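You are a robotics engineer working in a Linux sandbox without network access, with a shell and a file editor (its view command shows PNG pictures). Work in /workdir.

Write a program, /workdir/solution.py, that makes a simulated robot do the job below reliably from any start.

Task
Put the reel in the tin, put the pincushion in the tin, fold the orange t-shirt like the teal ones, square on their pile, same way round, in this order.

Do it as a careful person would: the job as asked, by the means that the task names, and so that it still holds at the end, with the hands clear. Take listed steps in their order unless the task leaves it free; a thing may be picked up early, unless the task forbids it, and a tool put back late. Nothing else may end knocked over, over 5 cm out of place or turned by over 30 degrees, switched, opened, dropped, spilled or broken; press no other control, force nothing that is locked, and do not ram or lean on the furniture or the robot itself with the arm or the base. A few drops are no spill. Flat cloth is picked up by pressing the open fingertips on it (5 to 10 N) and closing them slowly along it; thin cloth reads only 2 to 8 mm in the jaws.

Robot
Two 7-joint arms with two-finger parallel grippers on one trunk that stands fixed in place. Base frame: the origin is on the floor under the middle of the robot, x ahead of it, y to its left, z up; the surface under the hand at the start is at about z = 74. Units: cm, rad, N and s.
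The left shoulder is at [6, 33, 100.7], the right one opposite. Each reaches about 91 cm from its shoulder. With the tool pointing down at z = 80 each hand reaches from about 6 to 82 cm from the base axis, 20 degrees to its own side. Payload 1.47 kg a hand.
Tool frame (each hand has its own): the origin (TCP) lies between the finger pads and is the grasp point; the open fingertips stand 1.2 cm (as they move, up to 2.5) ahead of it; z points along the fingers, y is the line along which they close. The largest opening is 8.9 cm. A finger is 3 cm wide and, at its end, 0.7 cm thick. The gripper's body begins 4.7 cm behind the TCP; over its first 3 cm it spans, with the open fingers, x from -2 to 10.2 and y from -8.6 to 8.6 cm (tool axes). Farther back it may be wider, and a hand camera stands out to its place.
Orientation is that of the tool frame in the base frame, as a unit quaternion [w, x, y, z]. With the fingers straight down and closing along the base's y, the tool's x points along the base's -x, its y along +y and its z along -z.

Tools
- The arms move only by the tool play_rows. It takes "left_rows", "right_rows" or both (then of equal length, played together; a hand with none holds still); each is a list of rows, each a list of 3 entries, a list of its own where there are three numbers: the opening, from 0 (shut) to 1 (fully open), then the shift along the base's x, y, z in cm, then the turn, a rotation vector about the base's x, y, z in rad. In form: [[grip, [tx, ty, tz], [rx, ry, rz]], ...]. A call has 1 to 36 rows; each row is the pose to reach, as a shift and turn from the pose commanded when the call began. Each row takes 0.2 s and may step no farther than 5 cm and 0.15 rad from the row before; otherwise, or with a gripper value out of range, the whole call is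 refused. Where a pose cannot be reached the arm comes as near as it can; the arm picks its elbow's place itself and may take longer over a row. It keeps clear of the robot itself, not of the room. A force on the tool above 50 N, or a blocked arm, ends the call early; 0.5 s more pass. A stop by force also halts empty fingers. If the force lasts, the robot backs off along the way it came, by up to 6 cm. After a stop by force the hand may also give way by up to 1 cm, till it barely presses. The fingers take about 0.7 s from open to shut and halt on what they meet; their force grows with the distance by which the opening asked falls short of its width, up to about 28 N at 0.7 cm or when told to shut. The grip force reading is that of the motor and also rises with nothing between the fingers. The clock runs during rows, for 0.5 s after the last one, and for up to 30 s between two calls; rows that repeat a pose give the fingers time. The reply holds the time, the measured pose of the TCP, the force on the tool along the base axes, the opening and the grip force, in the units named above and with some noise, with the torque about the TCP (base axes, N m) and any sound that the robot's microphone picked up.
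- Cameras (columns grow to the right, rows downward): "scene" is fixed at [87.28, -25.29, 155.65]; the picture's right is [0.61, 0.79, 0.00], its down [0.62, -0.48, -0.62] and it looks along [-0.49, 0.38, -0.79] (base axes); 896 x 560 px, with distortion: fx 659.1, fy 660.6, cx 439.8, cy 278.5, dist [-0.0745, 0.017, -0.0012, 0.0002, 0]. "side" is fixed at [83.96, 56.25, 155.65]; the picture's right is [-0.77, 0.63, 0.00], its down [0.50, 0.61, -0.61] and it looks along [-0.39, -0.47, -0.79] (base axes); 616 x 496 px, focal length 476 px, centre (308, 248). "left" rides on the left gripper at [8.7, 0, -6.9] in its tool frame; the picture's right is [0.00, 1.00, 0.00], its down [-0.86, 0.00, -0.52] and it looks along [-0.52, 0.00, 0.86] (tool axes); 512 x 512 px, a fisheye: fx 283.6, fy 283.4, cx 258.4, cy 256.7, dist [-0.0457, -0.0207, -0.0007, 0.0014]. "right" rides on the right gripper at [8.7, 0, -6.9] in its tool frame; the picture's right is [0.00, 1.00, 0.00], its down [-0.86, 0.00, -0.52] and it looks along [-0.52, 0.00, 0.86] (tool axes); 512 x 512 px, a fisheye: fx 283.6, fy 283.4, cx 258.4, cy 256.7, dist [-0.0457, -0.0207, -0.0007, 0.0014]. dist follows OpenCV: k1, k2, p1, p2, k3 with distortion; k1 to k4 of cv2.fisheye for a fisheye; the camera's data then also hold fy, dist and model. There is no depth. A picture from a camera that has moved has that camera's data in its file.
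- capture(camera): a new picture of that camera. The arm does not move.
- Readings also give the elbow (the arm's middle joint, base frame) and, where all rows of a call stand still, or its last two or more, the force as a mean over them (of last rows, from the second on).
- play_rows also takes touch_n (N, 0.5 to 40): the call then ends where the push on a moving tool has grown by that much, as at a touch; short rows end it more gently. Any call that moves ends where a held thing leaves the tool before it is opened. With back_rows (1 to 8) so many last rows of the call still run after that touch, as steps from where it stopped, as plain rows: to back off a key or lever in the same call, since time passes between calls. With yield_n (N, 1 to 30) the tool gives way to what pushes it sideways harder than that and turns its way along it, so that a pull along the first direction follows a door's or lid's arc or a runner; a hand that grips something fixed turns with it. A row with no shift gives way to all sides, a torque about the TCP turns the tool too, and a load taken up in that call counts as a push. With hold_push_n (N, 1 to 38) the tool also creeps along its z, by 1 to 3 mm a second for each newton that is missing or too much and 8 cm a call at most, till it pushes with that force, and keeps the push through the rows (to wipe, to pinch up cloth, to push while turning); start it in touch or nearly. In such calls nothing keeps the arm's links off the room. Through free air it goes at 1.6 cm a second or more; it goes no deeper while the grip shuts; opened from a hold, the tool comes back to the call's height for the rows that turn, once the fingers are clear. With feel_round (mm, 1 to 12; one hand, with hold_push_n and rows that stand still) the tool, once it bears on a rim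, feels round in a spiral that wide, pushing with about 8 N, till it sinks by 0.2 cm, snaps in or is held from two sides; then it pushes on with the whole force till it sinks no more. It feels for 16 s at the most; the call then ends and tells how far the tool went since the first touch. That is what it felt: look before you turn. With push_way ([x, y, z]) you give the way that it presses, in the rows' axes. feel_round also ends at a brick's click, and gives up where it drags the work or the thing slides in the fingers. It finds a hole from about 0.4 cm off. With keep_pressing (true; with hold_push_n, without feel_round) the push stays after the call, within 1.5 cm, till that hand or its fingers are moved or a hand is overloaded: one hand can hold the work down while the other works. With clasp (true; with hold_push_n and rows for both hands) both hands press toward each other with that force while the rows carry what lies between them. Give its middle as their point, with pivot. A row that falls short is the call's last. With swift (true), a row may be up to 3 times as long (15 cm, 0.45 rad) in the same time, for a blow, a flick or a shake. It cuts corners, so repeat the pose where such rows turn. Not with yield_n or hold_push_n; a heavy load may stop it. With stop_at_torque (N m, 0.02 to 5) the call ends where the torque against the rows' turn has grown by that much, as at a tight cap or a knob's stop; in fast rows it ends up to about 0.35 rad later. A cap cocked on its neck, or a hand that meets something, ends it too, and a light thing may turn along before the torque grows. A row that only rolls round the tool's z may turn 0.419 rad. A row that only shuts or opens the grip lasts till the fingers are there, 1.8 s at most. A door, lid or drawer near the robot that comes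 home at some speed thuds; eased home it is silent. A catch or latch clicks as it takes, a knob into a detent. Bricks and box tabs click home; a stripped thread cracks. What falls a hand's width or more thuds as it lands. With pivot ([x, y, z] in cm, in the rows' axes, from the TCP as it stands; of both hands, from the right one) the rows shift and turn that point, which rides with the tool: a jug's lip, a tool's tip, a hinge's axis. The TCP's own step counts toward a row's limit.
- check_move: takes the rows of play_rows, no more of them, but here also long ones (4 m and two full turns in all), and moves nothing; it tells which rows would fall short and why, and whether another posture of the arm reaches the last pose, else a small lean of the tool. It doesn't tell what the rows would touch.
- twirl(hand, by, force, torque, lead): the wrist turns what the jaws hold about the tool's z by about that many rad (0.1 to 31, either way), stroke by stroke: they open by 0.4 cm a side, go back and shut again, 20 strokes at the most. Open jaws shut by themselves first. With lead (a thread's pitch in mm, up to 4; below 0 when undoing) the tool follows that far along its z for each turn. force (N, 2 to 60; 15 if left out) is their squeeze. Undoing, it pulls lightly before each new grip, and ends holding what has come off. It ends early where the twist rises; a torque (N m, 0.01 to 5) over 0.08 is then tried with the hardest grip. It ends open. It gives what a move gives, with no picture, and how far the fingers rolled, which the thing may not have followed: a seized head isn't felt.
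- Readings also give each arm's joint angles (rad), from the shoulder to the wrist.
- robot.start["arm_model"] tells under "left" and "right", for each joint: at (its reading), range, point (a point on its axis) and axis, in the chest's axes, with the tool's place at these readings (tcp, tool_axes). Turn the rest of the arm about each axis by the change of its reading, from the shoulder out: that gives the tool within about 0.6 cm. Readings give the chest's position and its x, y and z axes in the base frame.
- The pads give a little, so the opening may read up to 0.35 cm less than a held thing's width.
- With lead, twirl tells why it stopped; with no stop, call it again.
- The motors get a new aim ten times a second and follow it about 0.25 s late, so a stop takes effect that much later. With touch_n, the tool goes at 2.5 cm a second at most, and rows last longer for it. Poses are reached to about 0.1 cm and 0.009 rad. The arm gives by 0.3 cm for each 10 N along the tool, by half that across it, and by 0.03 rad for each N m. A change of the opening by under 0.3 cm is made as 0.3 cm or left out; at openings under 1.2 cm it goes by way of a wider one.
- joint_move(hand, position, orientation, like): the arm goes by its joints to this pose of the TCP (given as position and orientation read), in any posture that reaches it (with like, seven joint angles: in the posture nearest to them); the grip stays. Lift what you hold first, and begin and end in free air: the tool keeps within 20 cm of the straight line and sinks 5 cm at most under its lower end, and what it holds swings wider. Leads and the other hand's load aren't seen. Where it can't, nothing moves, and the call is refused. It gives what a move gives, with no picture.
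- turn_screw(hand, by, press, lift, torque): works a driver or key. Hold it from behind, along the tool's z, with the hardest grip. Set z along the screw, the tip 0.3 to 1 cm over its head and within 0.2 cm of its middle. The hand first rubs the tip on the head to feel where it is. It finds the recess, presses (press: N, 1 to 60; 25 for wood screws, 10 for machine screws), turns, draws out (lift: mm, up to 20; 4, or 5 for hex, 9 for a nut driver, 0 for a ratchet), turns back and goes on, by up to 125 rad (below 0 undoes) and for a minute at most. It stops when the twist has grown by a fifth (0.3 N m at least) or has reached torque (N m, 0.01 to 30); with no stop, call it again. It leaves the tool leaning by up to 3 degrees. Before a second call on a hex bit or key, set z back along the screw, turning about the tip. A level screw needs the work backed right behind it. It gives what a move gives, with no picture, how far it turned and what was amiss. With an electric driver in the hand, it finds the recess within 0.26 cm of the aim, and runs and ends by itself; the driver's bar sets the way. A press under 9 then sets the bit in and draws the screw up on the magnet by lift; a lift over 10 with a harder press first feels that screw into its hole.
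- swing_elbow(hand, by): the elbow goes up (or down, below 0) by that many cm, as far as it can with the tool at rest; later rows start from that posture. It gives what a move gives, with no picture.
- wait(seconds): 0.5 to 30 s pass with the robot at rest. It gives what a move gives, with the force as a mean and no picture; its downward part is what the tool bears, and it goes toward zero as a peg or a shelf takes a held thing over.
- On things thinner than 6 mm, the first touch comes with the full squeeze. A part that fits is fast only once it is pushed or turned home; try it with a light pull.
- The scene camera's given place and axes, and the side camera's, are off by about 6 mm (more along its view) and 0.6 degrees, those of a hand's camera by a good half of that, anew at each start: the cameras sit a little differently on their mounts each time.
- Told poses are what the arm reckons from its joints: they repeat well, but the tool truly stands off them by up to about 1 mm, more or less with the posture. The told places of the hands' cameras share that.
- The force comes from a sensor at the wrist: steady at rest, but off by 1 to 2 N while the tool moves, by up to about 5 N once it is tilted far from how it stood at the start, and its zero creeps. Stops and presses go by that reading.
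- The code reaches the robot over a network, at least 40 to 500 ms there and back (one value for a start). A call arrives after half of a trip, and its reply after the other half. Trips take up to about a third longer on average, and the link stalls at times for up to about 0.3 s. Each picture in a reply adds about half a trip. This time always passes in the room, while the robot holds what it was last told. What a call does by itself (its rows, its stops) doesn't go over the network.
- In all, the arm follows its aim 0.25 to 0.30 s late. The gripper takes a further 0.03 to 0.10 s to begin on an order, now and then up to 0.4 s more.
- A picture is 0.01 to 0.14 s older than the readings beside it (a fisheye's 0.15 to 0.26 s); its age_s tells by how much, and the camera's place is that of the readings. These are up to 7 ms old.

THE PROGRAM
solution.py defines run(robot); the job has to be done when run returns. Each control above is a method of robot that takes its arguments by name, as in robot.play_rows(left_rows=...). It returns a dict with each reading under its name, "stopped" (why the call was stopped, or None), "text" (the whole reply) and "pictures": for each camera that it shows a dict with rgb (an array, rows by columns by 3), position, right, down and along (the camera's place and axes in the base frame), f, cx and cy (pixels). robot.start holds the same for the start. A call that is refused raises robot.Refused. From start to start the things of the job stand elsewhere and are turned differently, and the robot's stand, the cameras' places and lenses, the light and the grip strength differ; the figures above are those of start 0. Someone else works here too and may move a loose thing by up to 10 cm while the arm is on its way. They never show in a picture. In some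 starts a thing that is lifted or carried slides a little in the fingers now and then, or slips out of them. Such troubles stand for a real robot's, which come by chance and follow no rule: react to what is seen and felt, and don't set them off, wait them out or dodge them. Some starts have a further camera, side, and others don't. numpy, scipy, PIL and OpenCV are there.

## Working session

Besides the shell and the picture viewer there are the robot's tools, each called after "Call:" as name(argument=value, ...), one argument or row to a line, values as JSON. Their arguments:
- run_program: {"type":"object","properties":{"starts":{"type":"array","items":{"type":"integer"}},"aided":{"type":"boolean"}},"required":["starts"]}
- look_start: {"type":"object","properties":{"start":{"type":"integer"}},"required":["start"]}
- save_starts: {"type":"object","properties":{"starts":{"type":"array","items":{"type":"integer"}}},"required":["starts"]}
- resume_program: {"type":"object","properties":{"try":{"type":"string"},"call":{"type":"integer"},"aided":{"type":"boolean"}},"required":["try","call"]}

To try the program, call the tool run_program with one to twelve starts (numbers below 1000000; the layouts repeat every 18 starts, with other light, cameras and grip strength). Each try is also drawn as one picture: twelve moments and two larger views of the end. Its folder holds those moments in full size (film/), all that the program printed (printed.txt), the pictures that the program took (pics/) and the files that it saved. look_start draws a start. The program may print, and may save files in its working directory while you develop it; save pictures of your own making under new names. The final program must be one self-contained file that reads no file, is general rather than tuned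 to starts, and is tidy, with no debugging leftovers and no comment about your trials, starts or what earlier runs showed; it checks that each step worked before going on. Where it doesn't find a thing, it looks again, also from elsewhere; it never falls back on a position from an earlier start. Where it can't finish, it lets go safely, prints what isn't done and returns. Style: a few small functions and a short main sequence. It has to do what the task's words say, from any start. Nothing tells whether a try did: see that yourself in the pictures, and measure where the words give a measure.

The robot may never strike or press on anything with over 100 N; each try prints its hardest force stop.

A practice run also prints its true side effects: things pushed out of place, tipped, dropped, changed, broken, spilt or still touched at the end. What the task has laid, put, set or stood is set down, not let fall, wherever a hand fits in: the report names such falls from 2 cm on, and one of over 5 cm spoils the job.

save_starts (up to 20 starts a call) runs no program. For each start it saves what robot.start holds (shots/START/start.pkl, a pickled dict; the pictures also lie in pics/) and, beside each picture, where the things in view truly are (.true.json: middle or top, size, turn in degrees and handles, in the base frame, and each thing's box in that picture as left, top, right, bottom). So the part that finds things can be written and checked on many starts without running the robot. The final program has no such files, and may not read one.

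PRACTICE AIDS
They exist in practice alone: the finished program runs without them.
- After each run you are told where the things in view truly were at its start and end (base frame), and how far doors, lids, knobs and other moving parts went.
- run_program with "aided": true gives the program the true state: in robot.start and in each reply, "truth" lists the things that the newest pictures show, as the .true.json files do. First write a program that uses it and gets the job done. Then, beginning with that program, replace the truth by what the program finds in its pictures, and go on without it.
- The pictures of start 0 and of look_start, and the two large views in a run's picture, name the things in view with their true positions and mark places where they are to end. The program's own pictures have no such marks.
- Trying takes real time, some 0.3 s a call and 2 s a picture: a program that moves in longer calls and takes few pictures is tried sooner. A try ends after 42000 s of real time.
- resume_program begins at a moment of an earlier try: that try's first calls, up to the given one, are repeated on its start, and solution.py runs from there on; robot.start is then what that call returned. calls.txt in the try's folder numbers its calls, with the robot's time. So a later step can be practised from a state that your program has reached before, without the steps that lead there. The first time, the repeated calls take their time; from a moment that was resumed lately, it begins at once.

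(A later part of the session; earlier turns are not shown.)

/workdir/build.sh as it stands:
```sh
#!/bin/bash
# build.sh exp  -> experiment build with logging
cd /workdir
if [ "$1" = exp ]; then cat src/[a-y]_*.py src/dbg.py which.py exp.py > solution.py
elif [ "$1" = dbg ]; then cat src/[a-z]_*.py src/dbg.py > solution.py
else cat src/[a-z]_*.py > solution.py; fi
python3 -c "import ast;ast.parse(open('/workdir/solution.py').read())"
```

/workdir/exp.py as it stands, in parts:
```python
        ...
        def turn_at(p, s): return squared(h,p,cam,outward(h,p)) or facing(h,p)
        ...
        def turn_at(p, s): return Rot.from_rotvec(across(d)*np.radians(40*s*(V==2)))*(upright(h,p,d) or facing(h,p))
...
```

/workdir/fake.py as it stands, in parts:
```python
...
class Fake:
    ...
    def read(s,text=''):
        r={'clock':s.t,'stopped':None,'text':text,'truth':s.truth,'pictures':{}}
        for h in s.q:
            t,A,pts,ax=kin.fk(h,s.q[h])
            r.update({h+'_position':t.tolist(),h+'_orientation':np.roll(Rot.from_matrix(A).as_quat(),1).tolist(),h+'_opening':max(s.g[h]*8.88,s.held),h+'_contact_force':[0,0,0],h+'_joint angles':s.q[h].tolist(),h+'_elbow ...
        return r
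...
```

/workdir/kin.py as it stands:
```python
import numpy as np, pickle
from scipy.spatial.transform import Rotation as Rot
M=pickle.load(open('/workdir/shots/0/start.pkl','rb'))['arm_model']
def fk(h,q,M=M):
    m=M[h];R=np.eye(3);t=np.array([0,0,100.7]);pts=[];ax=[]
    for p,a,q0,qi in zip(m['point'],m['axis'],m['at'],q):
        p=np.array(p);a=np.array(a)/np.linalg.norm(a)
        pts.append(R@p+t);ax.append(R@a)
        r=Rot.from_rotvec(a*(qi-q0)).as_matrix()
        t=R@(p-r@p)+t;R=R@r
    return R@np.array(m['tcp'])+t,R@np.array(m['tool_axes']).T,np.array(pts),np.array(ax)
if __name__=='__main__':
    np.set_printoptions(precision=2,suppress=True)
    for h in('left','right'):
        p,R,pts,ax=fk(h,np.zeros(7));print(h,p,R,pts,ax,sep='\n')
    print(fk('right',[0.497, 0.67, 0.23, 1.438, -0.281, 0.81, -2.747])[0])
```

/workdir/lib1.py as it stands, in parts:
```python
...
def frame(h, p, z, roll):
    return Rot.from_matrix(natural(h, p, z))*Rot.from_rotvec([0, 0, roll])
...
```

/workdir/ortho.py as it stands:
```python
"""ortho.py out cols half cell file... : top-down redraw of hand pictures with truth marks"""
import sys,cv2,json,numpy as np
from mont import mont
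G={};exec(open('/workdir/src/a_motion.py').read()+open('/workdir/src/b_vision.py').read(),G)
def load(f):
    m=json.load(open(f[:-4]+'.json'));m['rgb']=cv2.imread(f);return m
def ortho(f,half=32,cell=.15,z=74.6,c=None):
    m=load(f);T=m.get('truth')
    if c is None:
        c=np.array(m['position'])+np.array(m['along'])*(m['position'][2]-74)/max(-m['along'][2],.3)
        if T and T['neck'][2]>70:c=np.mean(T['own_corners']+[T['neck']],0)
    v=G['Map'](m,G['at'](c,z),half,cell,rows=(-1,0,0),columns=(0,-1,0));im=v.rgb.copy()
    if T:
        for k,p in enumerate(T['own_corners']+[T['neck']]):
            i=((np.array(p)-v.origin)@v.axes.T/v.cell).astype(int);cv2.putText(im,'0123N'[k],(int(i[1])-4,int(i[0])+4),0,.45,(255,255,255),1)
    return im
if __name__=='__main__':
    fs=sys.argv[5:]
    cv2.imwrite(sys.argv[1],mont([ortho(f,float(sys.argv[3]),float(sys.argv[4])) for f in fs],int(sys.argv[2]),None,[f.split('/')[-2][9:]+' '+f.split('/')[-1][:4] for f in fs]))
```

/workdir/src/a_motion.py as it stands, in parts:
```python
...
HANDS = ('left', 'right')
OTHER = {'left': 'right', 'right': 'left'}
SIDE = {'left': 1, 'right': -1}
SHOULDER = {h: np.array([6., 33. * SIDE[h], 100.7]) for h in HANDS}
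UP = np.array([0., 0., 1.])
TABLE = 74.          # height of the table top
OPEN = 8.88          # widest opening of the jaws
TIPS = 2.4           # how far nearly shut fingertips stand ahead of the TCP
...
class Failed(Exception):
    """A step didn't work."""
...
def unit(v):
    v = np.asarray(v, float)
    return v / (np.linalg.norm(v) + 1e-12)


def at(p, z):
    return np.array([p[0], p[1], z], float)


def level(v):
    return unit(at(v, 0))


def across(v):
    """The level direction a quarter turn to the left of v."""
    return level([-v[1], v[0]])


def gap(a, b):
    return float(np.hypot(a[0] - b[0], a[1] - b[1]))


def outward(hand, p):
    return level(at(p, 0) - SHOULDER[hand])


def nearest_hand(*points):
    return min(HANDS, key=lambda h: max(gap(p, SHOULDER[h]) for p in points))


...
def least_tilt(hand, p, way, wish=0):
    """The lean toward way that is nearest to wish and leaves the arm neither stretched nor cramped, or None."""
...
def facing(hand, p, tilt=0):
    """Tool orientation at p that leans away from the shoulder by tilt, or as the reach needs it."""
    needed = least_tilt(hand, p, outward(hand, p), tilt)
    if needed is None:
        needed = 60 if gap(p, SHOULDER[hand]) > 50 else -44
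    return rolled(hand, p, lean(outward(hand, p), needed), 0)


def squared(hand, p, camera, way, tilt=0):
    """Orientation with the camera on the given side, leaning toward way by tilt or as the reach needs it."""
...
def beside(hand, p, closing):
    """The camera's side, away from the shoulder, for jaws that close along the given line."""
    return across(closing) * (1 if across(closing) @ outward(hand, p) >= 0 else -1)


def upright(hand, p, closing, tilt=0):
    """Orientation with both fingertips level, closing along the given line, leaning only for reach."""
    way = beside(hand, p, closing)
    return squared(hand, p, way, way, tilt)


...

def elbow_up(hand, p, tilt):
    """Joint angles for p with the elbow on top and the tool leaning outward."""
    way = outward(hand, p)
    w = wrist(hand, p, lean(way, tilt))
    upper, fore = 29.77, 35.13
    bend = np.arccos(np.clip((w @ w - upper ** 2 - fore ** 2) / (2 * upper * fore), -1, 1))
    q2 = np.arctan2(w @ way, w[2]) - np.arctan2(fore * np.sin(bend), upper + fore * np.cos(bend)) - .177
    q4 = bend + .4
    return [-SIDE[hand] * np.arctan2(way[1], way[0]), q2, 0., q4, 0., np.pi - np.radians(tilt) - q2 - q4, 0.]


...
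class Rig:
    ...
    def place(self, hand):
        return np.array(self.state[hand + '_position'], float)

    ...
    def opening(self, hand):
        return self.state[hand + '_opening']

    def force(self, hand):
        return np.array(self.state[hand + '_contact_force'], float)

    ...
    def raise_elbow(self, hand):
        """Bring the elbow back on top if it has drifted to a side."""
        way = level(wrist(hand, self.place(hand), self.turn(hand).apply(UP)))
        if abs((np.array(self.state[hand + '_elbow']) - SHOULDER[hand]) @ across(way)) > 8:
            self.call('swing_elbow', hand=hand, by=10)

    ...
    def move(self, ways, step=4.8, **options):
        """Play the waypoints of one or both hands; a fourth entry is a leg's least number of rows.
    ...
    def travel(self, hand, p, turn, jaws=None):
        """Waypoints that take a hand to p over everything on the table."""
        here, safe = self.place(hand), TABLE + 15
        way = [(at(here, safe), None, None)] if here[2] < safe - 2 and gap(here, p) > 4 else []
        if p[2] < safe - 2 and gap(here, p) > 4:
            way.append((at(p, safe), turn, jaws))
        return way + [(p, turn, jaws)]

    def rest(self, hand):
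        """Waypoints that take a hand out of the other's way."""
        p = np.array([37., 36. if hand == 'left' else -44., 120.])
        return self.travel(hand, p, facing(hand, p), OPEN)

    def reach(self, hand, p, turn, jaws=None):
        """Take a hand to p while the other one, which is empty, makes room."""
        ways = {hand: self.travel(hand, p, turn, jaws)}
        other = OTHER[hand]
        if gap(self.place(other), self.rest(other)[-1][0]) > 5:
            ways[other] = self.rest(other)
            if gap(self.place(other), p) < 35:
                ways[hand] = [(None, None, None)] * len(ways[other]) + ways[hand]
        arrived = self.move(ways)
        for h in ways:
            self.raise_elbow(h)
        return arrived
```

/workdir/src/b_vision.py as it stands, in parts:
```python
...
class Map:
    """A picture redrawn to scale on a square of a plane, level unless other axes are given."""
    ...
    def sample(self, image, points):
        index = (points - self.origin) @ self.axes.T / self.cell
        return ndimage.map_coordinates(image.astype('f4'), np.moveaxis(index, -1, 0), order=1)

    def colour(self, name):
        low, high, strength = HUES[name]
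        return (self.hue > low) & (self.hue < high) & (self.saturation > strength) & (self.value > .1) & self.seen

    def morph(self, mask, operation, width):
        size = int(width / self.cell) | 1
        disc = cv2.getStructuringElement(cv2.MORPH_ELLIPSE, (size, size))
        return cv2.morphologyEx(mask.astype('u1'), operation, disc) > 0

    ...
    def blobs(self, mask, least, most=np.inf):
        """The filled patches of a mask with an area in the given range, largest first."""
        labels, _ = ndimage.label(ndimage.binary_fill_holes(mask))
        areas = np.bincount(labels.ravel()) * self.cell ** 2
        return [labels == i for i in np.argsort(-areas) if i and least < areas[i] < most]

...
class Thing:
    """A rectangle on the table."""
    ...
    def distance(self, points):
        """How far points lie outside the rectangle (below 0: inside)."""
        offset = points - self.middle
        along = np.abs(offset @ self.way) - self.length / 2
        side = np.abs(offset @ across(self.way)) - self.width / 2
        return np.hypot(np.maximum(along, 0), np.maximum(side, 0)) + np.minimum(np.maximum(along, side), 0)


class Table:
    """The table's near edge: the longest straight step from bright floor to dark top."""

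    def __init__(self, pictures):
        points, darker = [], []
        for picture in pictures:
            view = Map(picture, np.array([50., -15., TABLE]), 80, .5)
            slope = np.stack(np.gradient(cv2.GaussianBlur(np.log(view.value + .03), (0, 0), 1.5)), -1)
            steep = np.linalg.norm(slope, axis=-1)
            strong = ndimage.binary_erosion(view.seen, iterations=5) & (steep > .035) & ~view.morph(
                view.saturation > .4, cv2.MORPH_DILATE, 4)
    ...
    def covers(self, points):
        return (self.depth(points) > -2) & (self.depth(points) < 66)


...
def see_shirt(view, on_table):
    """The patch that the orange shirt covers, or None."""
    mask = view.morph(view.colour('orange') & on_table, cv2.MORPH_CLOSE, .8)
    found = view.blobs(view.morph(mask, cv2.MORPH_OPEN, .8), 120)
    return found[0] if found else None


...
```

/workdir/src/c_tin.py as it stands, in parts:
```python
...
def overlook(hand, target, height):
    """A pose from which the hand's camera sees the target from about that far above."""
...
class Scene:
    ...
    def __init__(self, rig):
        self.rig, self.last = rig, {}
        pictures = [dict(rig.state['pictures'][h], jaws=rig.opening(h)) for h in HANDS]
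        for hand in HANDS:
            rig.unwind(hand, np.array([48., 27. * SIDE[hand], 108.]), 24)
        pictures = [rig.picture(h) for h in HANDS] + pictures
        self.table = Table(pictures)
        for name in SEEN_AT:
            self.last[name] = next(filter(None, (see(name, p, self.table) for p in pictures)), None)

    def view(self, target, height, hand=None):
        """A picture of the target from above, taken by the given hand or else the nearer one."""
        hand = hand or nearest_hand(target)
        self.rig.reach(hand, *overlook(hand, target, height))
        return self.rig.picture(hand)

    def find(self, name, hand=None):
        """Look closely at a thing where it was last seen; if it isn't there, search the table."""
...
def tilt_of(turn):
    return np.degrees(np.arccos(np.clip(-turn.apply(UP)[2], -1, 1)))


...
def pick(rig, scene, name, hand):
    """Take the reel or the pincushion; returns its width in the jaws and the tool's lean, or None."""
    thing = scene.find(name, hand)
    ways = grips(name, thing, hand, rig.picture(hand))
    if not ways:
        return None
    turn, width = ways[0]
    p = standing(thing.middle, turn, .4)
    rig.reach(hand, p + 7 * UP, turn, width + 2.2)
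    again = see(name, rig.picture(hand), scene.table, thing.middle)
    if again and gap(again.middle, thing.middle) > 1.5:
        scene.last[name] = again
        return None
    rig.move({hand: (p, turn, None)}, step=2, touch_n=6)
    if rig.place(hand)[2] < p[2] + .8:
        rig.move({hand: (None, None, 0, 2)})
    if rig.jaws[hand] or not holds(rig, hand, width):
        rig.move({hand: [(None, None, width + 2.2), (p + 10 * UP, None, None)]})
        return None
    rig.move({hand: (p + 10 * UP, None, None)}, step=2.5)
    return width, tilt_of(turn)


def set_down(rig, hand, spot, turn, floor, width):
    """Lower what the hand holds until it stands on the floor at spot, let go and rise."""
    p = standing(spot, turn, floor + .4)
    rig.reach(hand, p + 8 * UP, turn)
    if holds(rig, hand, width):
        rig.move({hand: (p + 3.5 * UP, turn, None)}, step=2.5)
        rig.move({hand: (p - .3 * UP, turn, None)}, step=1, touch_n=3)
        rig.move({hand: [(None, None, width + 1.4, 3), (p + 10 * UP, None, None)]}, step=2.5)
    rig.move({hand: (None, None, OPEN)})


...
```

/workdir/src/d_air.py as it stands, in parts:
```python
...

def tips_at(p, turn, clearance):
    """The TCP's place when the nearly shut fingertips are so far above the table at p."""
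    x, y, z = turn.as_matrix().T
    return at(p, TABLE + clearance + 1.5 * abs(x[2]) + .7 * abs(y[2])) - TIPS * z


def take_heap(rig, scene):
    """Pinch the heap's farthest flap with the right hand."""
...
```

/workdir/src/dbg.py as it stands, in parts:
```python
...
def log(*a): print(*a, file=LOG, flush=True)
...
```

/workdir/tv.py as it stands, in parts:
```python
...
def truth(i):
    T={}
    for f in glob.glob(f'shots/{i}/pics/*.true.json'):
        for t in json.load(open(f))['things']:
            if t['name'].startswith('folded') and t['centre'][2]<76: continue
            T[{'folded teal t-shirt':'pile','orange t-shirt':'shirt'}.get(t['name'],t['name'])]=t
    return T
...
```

View /workdir/view/a.png

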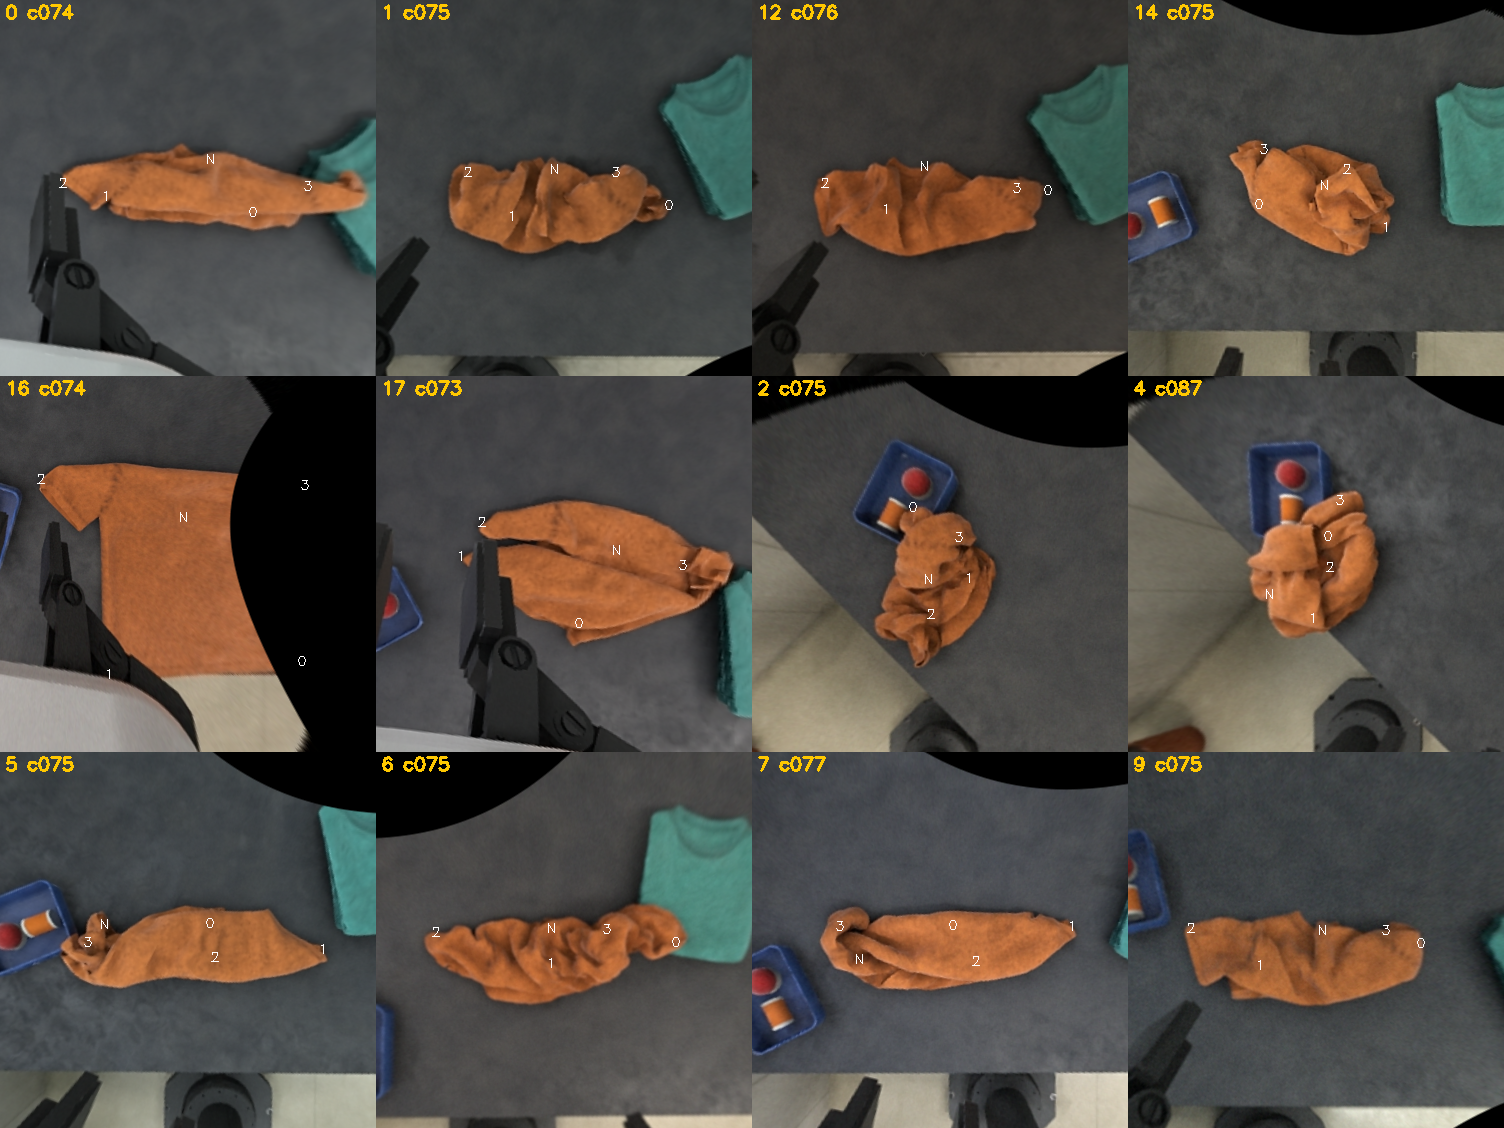

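```bash
cd /workdir; mkdir -p old; cp exp.py old/exp007.py; cp src/d_air.py old/d_air007.py; cp src/e_fold.py old/e_fold007.py; rm src/d_air.py src/e_fold.py
python3 - <<'E'
s=open('src/c_tin.py').read()
s=s.replace("""        self.rig.reach(hand, *overlook(hand, target, height))
        return self.rig.picture(hand)
""","""        self.rig.reach(hand, *overlook(hand, target, height))
        self.picture = self.rig.picture(hand)
        return self.picture
""")
s=s.replace("self.rig, self.last = rig, {}","self.rig, self.last, self.picture = rig, {}, None")
open('src/c_tin.py','w').write(s)
s=open('src/b_vision.py').read()
s=s.replace('''

class Table:''','''
    def outline(self):
        grid = np.linspace(-.5, .5, 5)
        return np.array([self.middle + a * self.length * self.way + b * self.width * across(self.way)
                         for a in grid for b in grid if .5 in (abs(a), abs(b))])


class Table:''',1)
open('src/b_vision.py','w').write(s)
s=open('src/a_motion.py').read()
s=s.replace('''def elbow_up(hand''','''def tips_at(p, turn, clearance):
    """The TCP's place when the nearly shut fingertips are so far above the table at p."""
    x, y, z = turn.as_matrix().T
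    return at(p, TABLE + clearance + .8 * abs(x[2]) + .7 * abs(y[2])) - TIPS * z


def elbow_up(hand''')
old=s[s.index('    def reach(self'):]
s=s.replace(old,'''    def reach(self, aims):
        """Take hands to their aims (place, orientation, opening); a hand without one, which is empty, makes room."""
        ways = {hand: self.travel(hand, *aim) for hand, aim in aims.items()}
        for hand, aim in aims.items():
            other = OTHER[hand]
            if other not in aims and gap(self.place(other), self.rest(other)[-1][0]) > 5:
                ways[other] = self.rest(other)
                if gap(self.place(other), aim[0]) < 35:
                    ways[hand] = [(None, None, None)] * len(ways[other]) + ways[hand]
        arrived = self.move(ways)
        for hand in ways:
            self.raise_elbow(hand)
        return arrived
''')
open('src/a_motion.py','w').write(s)
s=open('src/c_tin.py').read()
s=s.replace("self.rig.reach(hand, *overlook(hand, target, height))","self.rig.reach({hand: overlook(hand, target, height)})")
s=s.replace("rig.reach(hand, p + 7 * UP, turn, width + 2.2)","rig.reach({hand: (p + 7 * UP, turn, width + 2.2)})")
s=s.replace("rig.reach(hand, p + 8 * UP, turn)","rig.reach({hand: (p + 8 * UP, turn)})")
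open('src/c_tin.py','w').write(s)
E
grep -n "reach(" src/*.py
cat > src/d_shape.py <<'E'

# ---------------------------------------------------------------- the shirt's shape and the room it needs

# half of the flat shirt's outline: how far from the hem, how far from the middle line
HALF = np.array([(0, 16), (25.5, 16), (23, 19.2), (30, 25.5), (38.5, 14.5), (43, 7), (41, 4), (40.5, 0)])
LANE = np.array([(-1, 16), (21, 16), (23, 19.2), (30, 25.5), (50, 25.5), (50, 0)])    # what it sweeps when laid
HEM_DEPTH = 40.     # how far from the table's edge the hem lies for folding


class Frame:
    """The shirt's place: the middle of its hem and the direction to its collar."""

    def __init__(self, hem, way):
        self.hem, self.way, self.left = at(hem, TABLE), level(way), across(way)

    def spot(self, along, side):
        return self.hem + along * self.way + side * self.left

    def local(self, points):
        return (points - self.hem) @ np.array([self.way, self.left]).T


def outside(half, points):
    """How far points (along, side) lie outside the outline that has the given half."""
    outline = np.concatenate([half, half[::-1] * (1, -1)]).astype('f4')
    return -np.array([cv2.pointPolygonTest(outline, (float(a), float(b)), True) for a, b in points])


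def fit(half, rim, frame):
    """The frame near the given one in which the outline fits the rim's points best."""
    pivot = frame.spot(20, 0)

    def moved(x):
        way = Rot.from_rotvec(UP * x[2] / 20).apply(frame.way)
        return Frame(pivot + at(x, 0) - 20 * way, way)

    x = np.ones(3) * .1
    for scale in (2., .5):
        x = least_squares(lambda x: outside(half, moved(x - 10).local(rim)), x + 10, loss='cauchy', f_scale=scale,
                          diff_step=.01, max_nfev=15).x - 10
    return moved(x)


def look_at_shirt(scene, target, hand=None, height=48, lift=.4):
    """Points of the cloth that lies on the table, and of its free rim."""
    view = Map(scene.view(target, height, hand), at(target, TABLE + lift), 44, .2)
    depth = scene.table.depth(view.points)
    mask = see_shirt(view, (depth > -3) & (depth < 66) & (scene.last['tin'].distance(view.points) > 0))
    if mask is None:
        raise Failed('the shirt is not where it was laid')
    rim = mask & ~ndimage.binary_erosion(mask) & ndimage.binary_erosion(view.seen, iterations=3) & (depth > 1)
    return view.points[mask], view.points[rim][::3]


def room(frame, thing):
    return outside(LANE, frame.local(thing.outline())).min()


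def radius(p):
    return min(gap(p, SHOULDER[hand]) for hand in HANDS)


def choose_lane(scene):
    """The frame for folding, hem away from the robot: clear of the pile, in reach, and if possible clear of the tin."""
    table, tin, pile = scene.table, scene.last['tin'], scene.last['pile']

    def cost(frame):
        far = max(radius(frame.spot(2, side)) for side in (-13, 0, 13))
        laying = max(gap(frame.spot(20, -22 * SIDE[hand]), SHOULDER[hand]) for hand in HANDS)
        return (9 * max(2 - room(frame, pile), 0) + 3 * max(far - 82, 0) + 3 * max(laying - 84, 0) + .1 * far
                + (room(frame, tin) < 1.5) * (3 + .3 * gap(frame.hem, pile.middle)))

    ends = sorted(thing.middle @ table.left for thing in (tin, pile))
    return min((Frame(table.spot(s, HEM_DEPTH), -table.inward) for s in np.arange(ends[0] + 15, ends[0] + 50)), key=cost)


def slide_tin(rig, scene, goal):
    """Take the tin by its rim and slide it to the goal."""
    tin = scene.find('tin')
    hand, shift = nearest_hand(tin.middle, goal), at(goal - tin.middle, 0)
    walls = [(tin.middle + sign * (size / 2 - .4) * normal, normal, dislike) for sign in (1, -1)
             for normal, size, dislike in ((across(tin.way), tin.width, 0), (tin.way, tin.length, 25))]
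    rated = []
    for p, normal, dislike in walls:
        turn = upright(hand, at(max(p, p + shift, key=lambda p: gap(p, SHOULDER[hand])), TABLE + 8), normal)
        if turn is not None:
            rated.append((dislike + tilt_of(turn), tips_at(p, turn, 1.5), turn))
    if not rated:
        return
    _, p, turn = min(rated, key=lambda r: r[0])
    rig.reach({hand: (p + 7 * UP, turn, 2.6)})
    rig.move({hand: (p + 3 * UP, None, None)})
    rig.move({hand: (p, None, None)}, step=1.5, touch_n=6)
    if rig.place(hand)[2] < p[2] + .8:
        rig.move({hand: [(None, None, 0), (p + shift, None, None), (None, None, 2.6)]}, step=1.5)
    rig.move({hand: (rig.place(hand) + 8 * UP, None, None)}, step=2.5)


def clear_lane(rig, scene, frame):
    """Slide the tin out of the shirt's way if it is in it."""
    for _ in range(3):
        tin = scene.find('tin')
        if room(frame, tin) > 1:
            return
        shifts = [scene.table.left * s + scene.table.inward * d for s in range(0, 25, 2) for d in range(0, 17, 2)]
        free = [s for s in shifts if room(frame, Thing(tin.middle + s, tin.way, tin.length, tin.width)) > 2.5]
        slide_tin(rig, scene, tin.middle + min(free, key=lambda s: np.linalg.norm(s) + max(radius(tin.middle + s) - 72, 0)))
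E
cat > src/e_air.py <<'E'

# ---------------------------------------------------------------- opening the shirt in the air

HANG = np.array([70., 16., 145.])     # where the left hand holds the shirt up


def has_cloth(rig, hand):
    return rig.opening(hand) > .1


def find_flap(scene):
    """The broad flap that sticks out farthest from the heap: its middle and the way it points."""
    heap = scene.find('shirt')
    view = Map(scene.picture, at(heap.middle, TABLE + 1), 36, .2)
    mask = see_shirt(view, scene.table.covers(view.points))
    cloth, blunt = view.points[mask], view.points[view.morph(mask, cv2.MORPH_OPEN, 5)]
    tip = blunt[np.linalg.norm(blunt - cloth.mean(0), axis=1).argmax()]
    flap = cloth[np.linalg.norm(cloth - tip, axis=1) < 6].mean(0)
    way = level(unit(tip - flap) + unit(tip - cloth.mean(0)))
    return flap + .3 * way, way


def astride(hand, p, camera):
    """Orientation with level fingertips at p and the camera on the given side, or None if out of reach."""
    return squared(hand, at(p, TABLE + 6), camera, beside(hand, p, across(camera)))


def take_flap(rig, hand, p, turn):
    low = tips_at(p, turn, .3 - .3 * abs(turn.apply([1, 0, 0])[2]))
    rig.reach({hand: (low + 6 * UP, turn, 5.8)})
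    rig.move({hand: [(low, None, None, 3), (None, None, 0)]})
    return has_cloth(rig, hand)


def carrying(hand, p, clearance, camera, tilt=0):
    """A waypoint with the fingertips so far above p and the camera on the given side."""
    way = outward(hand, p)
    for back in range(40):
        turn = squared(hand, at(p - back * way, TABLE + clearance + TIPS), camera, way, tilt)
        if turn is not None:
            return tips_at(p - back * way, turn, clearance), turn, None
    raise Failed('a place is out of reach')


def rise(rig, hand):
    """A waypoint that lifts the shirt off the table."""
    here = rig.place(hand)
    return carrying(hand, here - 6 * outward(hand, here), 42, rig.turn(hand).apply([1, 0, 0]) + 1e-3 * outward(hand, here))


def pass_flap(rig, scene, frame):
    """Lay the flap that the right hand holds within the left hand's reach; returns its place."""
    inward, spot = scene.table.inward, frame.spot(HEM_DEPTH - 7, 0)
    rig.move({'right': [rise(rig, 'right'), carrying('right', spot + 30 * inward, 44, inward),
                        carrying('right', spot + 5 * inward, 8, inward), carrying('right', spot, .5, inward),
                        (None, None, 5.), carrying('right', spot, 9, inward)]})
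    return spot


def side_look(target, z, back, jaws=OPEN):
    """The right hand's nearly level pose at height z that points at the target from so far away."""
    p = at(target - back * outward('right', target), z)
    return p, facing('right', p, 75), jaws


def hanging(picture, top):
    """The hanging shirt's outline on the upright plane under top that faces the camera."""
    view = Map(picture, top - 42 * UP, 24, .15, rows=-UP, columns=across(top - picture['position']))
    found = view.blobs(view.morph(view.colour('orange'), cv2.MORPH_OPEN, .5), 4)
    return view, found[0] if found else None


def lowest_tip(rig, top):
    """The lowest point of the shirt that hangs from top, from two looks of the right hand."""
    picture = rig.picture('right')
    view, mask = hanging(picture, top)
    if mask is None:
        return None
    cloth = view.points[mask]
    tip = cloth[cloth[:, 2] < cloth[:, 2].min() + .5].mean(0)
    ray = unit(tip - picture['position'])
    rig.move({'right': side_look(tip, tip[2] + 7, 16)})
    picture = rig.picture('right')
    view, mask = hanging(picture, top)
    if mask is None:
        return None
    eye, normal = np.array(picture['position']), np.cross(*view.axes)
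    line = tip + np.arange(-13, 12, .1)[:, None] * ray
    shadows = eye + (line - eye) * (((top - eye) @ normal) / ((line - eye) @ normal))[:, None]
    inside = np.max([view.sample(mask, shadows + d * view.axes[1]) for d in (-.5, 0, .5)], axis=0) > .5
    return line[inside.argmax()] if inside.any() else None


def hang(rig, camera):
    """Hold the shirt up in front of the right hand's camera; returns where it hangs from."""
    turn = squared('left', HANG, camera, outward('left', HANG))
    first = rise(rig, 'left') if rig.place('left')[2] < 100 else (None, None, None)
    rig.move({'left': [first, (HANG, turn, None)], 'right': [(None, None, OPEN), side_look(HANG, 100, 23)]})
    return HANG + 2 * turn.apply(UP)


def take_tip(rig, tip):
    """Grip a hanging tip with the right hand."""
    rig.move({'right': [side_look(tip, tip[2] + 3, 6, 5.), side_look(tip, tip[2] + 1.5, -.3, 5.), (None, None, 0)]}, step=4)
    return has_cloth(rig, 'right')


def spread(table, frame, span, cameras, path):
    """Waypoints for both hands, span apart across the frame, from (depth, clearance) pairs."""
    return {hand: [carrying(hand, table.spot(frame.hem @ table.left + SIDE[hand] * span / 2, depth), clearance, cameras[hand])
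                   for depth, clearance in path] for hand in HANDS}


def deepest(table, frame, span, clearance):
    """How far onto the table both hands reach, span apart and at that height."""
    for depth in np.arange(HEM_DEPTH, 0, -1):
        spots = {h: table.spot(frame.hem @ table.left + SIDE[h] * span / 2, depth, clearance + TIPS) for h in HANDS}
        if all(least_tilt(h, p, outward(h, p)) is not None for h, p in spots.items()):
            return depth
    raise Failed('the two hands do not reach the table together')
E
cat > src/f_fold.py <<'E'

# ---------------------------------------------------------------- folding

def pinch(rig, aims, width):
    """Gather cloth with one or both hands; aims gives each a place, an orientation and the side of the finger that stays."""
    low = {hand: tips_at(p, turn, -.05) for hand, (p, turn, _) in aims.items()}
    start = {hand: low[hand] - aims[hand][2] * width / 2 for hand in aims}
    rig.reach({hand: (start[hand] + 5 * UP, aims[hand][1], width) for hand in aims})
    free = {hand: rig.force(hand)[2] for hand in aims}
    rig.move({hand: (start[hand], None, None, 3) for hand in aims})
    closing = {}
    for hand in aims:
        z = rig.place(hand)[2] - np.clip((7 - rig.force(hand)[2] + free[hand]) / 22, -.6, .4)
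        closing[hand] = [(at(start[hand], z), None, None), (at(low[hand], z), None, 0, 3)]
    rig.move(closing)
    return all(has_cloth(rig, hand) for hand in aims)


def arc(start, end, turn_at, height):
    """Waypoints that turn a flap over from start to end; turn_at gives the orientation for a place and a share."""
    way = []
    for angle in np.radians([35, 70, 105, 140, 180]):
        share = (1 - np.cos(angle)) / 2
        p, clearance = start + (end - start) * share, .36 * gap(start, end) * np.sin(angle) + share * height
        turn = turn_at(at(p, TABLE + clearance + TIPS), share)
        way.append((tips_at(p, turn, clearance), turn, None))
    return way


def hem_corners(cloth, frame):
    """The corners of the cloth's end that is farthest from the collar, for the left and the right hand."""
    along, side = frame.local(cloth).T
    end = along < along.min() + 8
    return {hand: cloth[end][(-along[end] - SIDE[hand] * side[end]).argmax()] for hand in HANDS}
E
cat > t.py <<'E'
import sys,glob,json,numpy as np,cv2,pickle
import ortho
G={};exec(''.join(open(f).read() for f in sorted(glob.glob('src/[a-f]_*.py'))),G);globals().update(G)
L=pickle.load(open('layouts.pkl','rb'))
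class S: pass
def mk(i):
    o=L[i];s=S();tb=Table.__new__(Table);tb.inward=o['inward'];tb.near=o['near'];tb.left=across(tb.inward);s.table=tb;s.last={n:Thing(*o[n]) for n in('tin','pile')};return s
for d in sorted(glob.glob('runs/00[67]_*')):
    i=int(d.split('start')[1]);f=d+'/'+[l for l in open(d+'/log.txt') if ' pic ' in l and 'take_heap' in l][-1].split()[2]+'.png'
    m=ortho.load(f);m['rgb']=m['rgb'][...,::-1].copy();s=mk(i);s.picture=m;oc=np.array(m['truth']['own_corners']);s.find=lambda n:Thing(oc.mean(0),0,0,0)
    p,w=find_flap(s);ax=level(oc[3]-oc[2]);print(d[5:],(np.array([ax,across(ax)])@(p-oc[3])).round(1),round(np.degrees(np.arctan2(w@across(ax),w@ax))),end=' | ')
print()
import tv
for i in range(18):
    s=mk(i);fr=choose_lane(s);oc=np.array(tv.truth(i)['shirt']['own_corners']);ax=level(oc[3]-oc[2]);p=oc[3]+ax*.8+across(ax)*.5;w=Rot.from_rotvec(UP*.35).apply(ax)
    t=[astride('left',p,w),astride('right',p,-w)]
    print(i,'s',round(fr.hem@s.table.left),'room',[round(room(fr,s.last[n]),1) for n in('tin','pile')],'far',[round(radius(fr.spot(2,b))) for b in(-13,0,13)],'deep',deepest(s.table,fr,43,28),deepest(s.table,fr,28,1),'tilt',[x and round(tilt_of(x)) for x in t])
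E
python3 t.py
```

```text
src/a_motion.py:121:def in_reach(hand, p, turn):
src/a_motion.py:213:                aims[hand] = (*in_reach(hand, p, aim), jaws)
src/a_motion.py:258:    def reach(self, aims):
src/c_tin.py:33:        self.rig.reach({hand: overlook(hand, target, height)})
src/c_tin.py:101:    rig.reach({hand: (p + 7 * UP, turn, width + 2.2)})
src/c_tin.py:119:    rig.reach({hand: (p + 8 * UP, turn)})
006_start0 [0.6 1. ] 13 | 006_start1 [0.4 0.9] 11 | 006_start12 [-0.1  0.4] 12 | 006_start14 [0.1 0.3] 10 | 006_start16 [0.3 0.6] 9 | 006_start17 [0.7 0.8] 13 | 006_start2 [ 0.2 -0.3] 6 | 006_start4 [0.1 0.4] 9 | 006_start5 [0.3 0.4] 10 | 006_start6 [-0.   0.8] 12 | 006_start7 [0.5 1.1] 9 | 006_start9 [0.6 1.1] 10 | 007_start0 [0.5 1. ] 13 | 007_start1 [0.4 0.9] 12 | 007_start11 [0.2 0.6] 8 | 007_start12 [-0.   0.4] 12 | 007_start14 [0.  0.3] 10 | 007_start15 [0.9 0.9] 10 | 007_start16 [0.5 0.6] 8 | 007_start17 [0.7 0.9] 13 | 007_start2 [ 0.2 -0.3] 6 | 007_start6 [-0.   0.8] 12 | 007_start7 [0.6 1. ] 8 | 007_start9 [0.5 1.1] 11 | 
0 s -4 room [np.float64(6.2), np.float64(2.8)] far [77, 79, 76] deep 40.0 40.0 tilt [28, 0]
1 s 5 room [np.float64(7.0), np.float64(10.5)] far [75, 78, 78] deep 40.0 40.0 tilt [0, 0]
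2 s 6 room [np.float64(3.5), np.float64(2.8)] far [71, 64, 60] deep 23.0 20.0 tilt [None, 0]
3 s 32 room [np.float64(2.2), np.float64(5.3)] far [74, 73, 74] deep 40.0 32.0 tilt [4, None]
4 s 5 room [np.float64(1.7), np.float64(1.4)] far [73, 68, 64] deep 18.0 15.0 tilt [None, 0]
5 s 7 room [np.float64(2.3), np.float64(2.4)] far [80, 83, 83] deep 40.0 40.0 tilt [36, None]
6 s -6 room [np.float64(-8.7), np.float64(2.6)] far [78, 79, 76] deep 40.0 40.0 tilt [46, 0]
7 s 16 room [np.float64(-2.7), np.float64(2.4)] far [74, 76, 80] deep 40.0 40.0 tilt [2, 12]
8 s 29 room [np.float64(-3.5), np.float64(2.8)] far [79, 78, 80] deep 37.0 29.0 tilt [38, None]
9 s -6 room [np.float64(8.0), np.float64(5.0)] far [79, 79, 76] deep 40.0 40.0 tilt [None, 6]
10 s 20 room [np.float64(1.7), np.float64(8.5)] far [80, 81, 84] deep 40.0 34.0 tilt [18, None]
11 s 2 room [np.float64(1.9), np.float64(3.5)] far [68, 62, 58] deep 24.0 20.0 tilt [None, 0]
12 s 4 room [np.float64(1.8), np.float64(5.2)] far [76, 80, 78] deep 40.0 40.0 tilt [32, 24]
13 s 22 room [np.float64(4.0), np.float64(15.3)] far [74, 74, 77] deep 40.0 39.0 tilt [14, None]
14 s 27 room [np.float64(-2.9), np.float64(2.1)] far [75, 75, 77] deep 40.0 36.0 tilt [6, None]
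15 s 6 room [np.float64(4.8), np.float64(2.7)] far [80, 83, 83] deep 40.0 40.0 tilt [44, None]
16 s -6 room [np.float64(10.5), np.float64(3.9)] far [79, 79, 75] deep 40.0 40.0 tilt [None, 12]
17 s 4 room [np.float64(1.9), np.float64(1.6)] far [76, 79, 78] deep 40.0 40.0 tilt [22, 30]
```

```bash
cd /workdir; ls; wc -l src/*.py exp.py dry.py fake.py build.sh
```

```text
build.sh
cam.py
dry.py
exp.py
fake.py
kin.py
lay.py
layouts.pkl
layouts.py
lib0.py
lib1.py
log.txt
mont.py
old
ortho.py
pics
runs
shots
solution.py
src
start0
t.py
t2.py
tv.py
view
which.py
  270 src/a_motion.py
  200 src/b_vision.py
  169 src/c_tin.py
  107 src/d_shape.py
   31 src/dbg.py
  120 src/e_air.py
   34 src/f_fold.py
  128 exp.py
   38 dry.py
   71 fake.py
    7 build.sh
 1175 total
```

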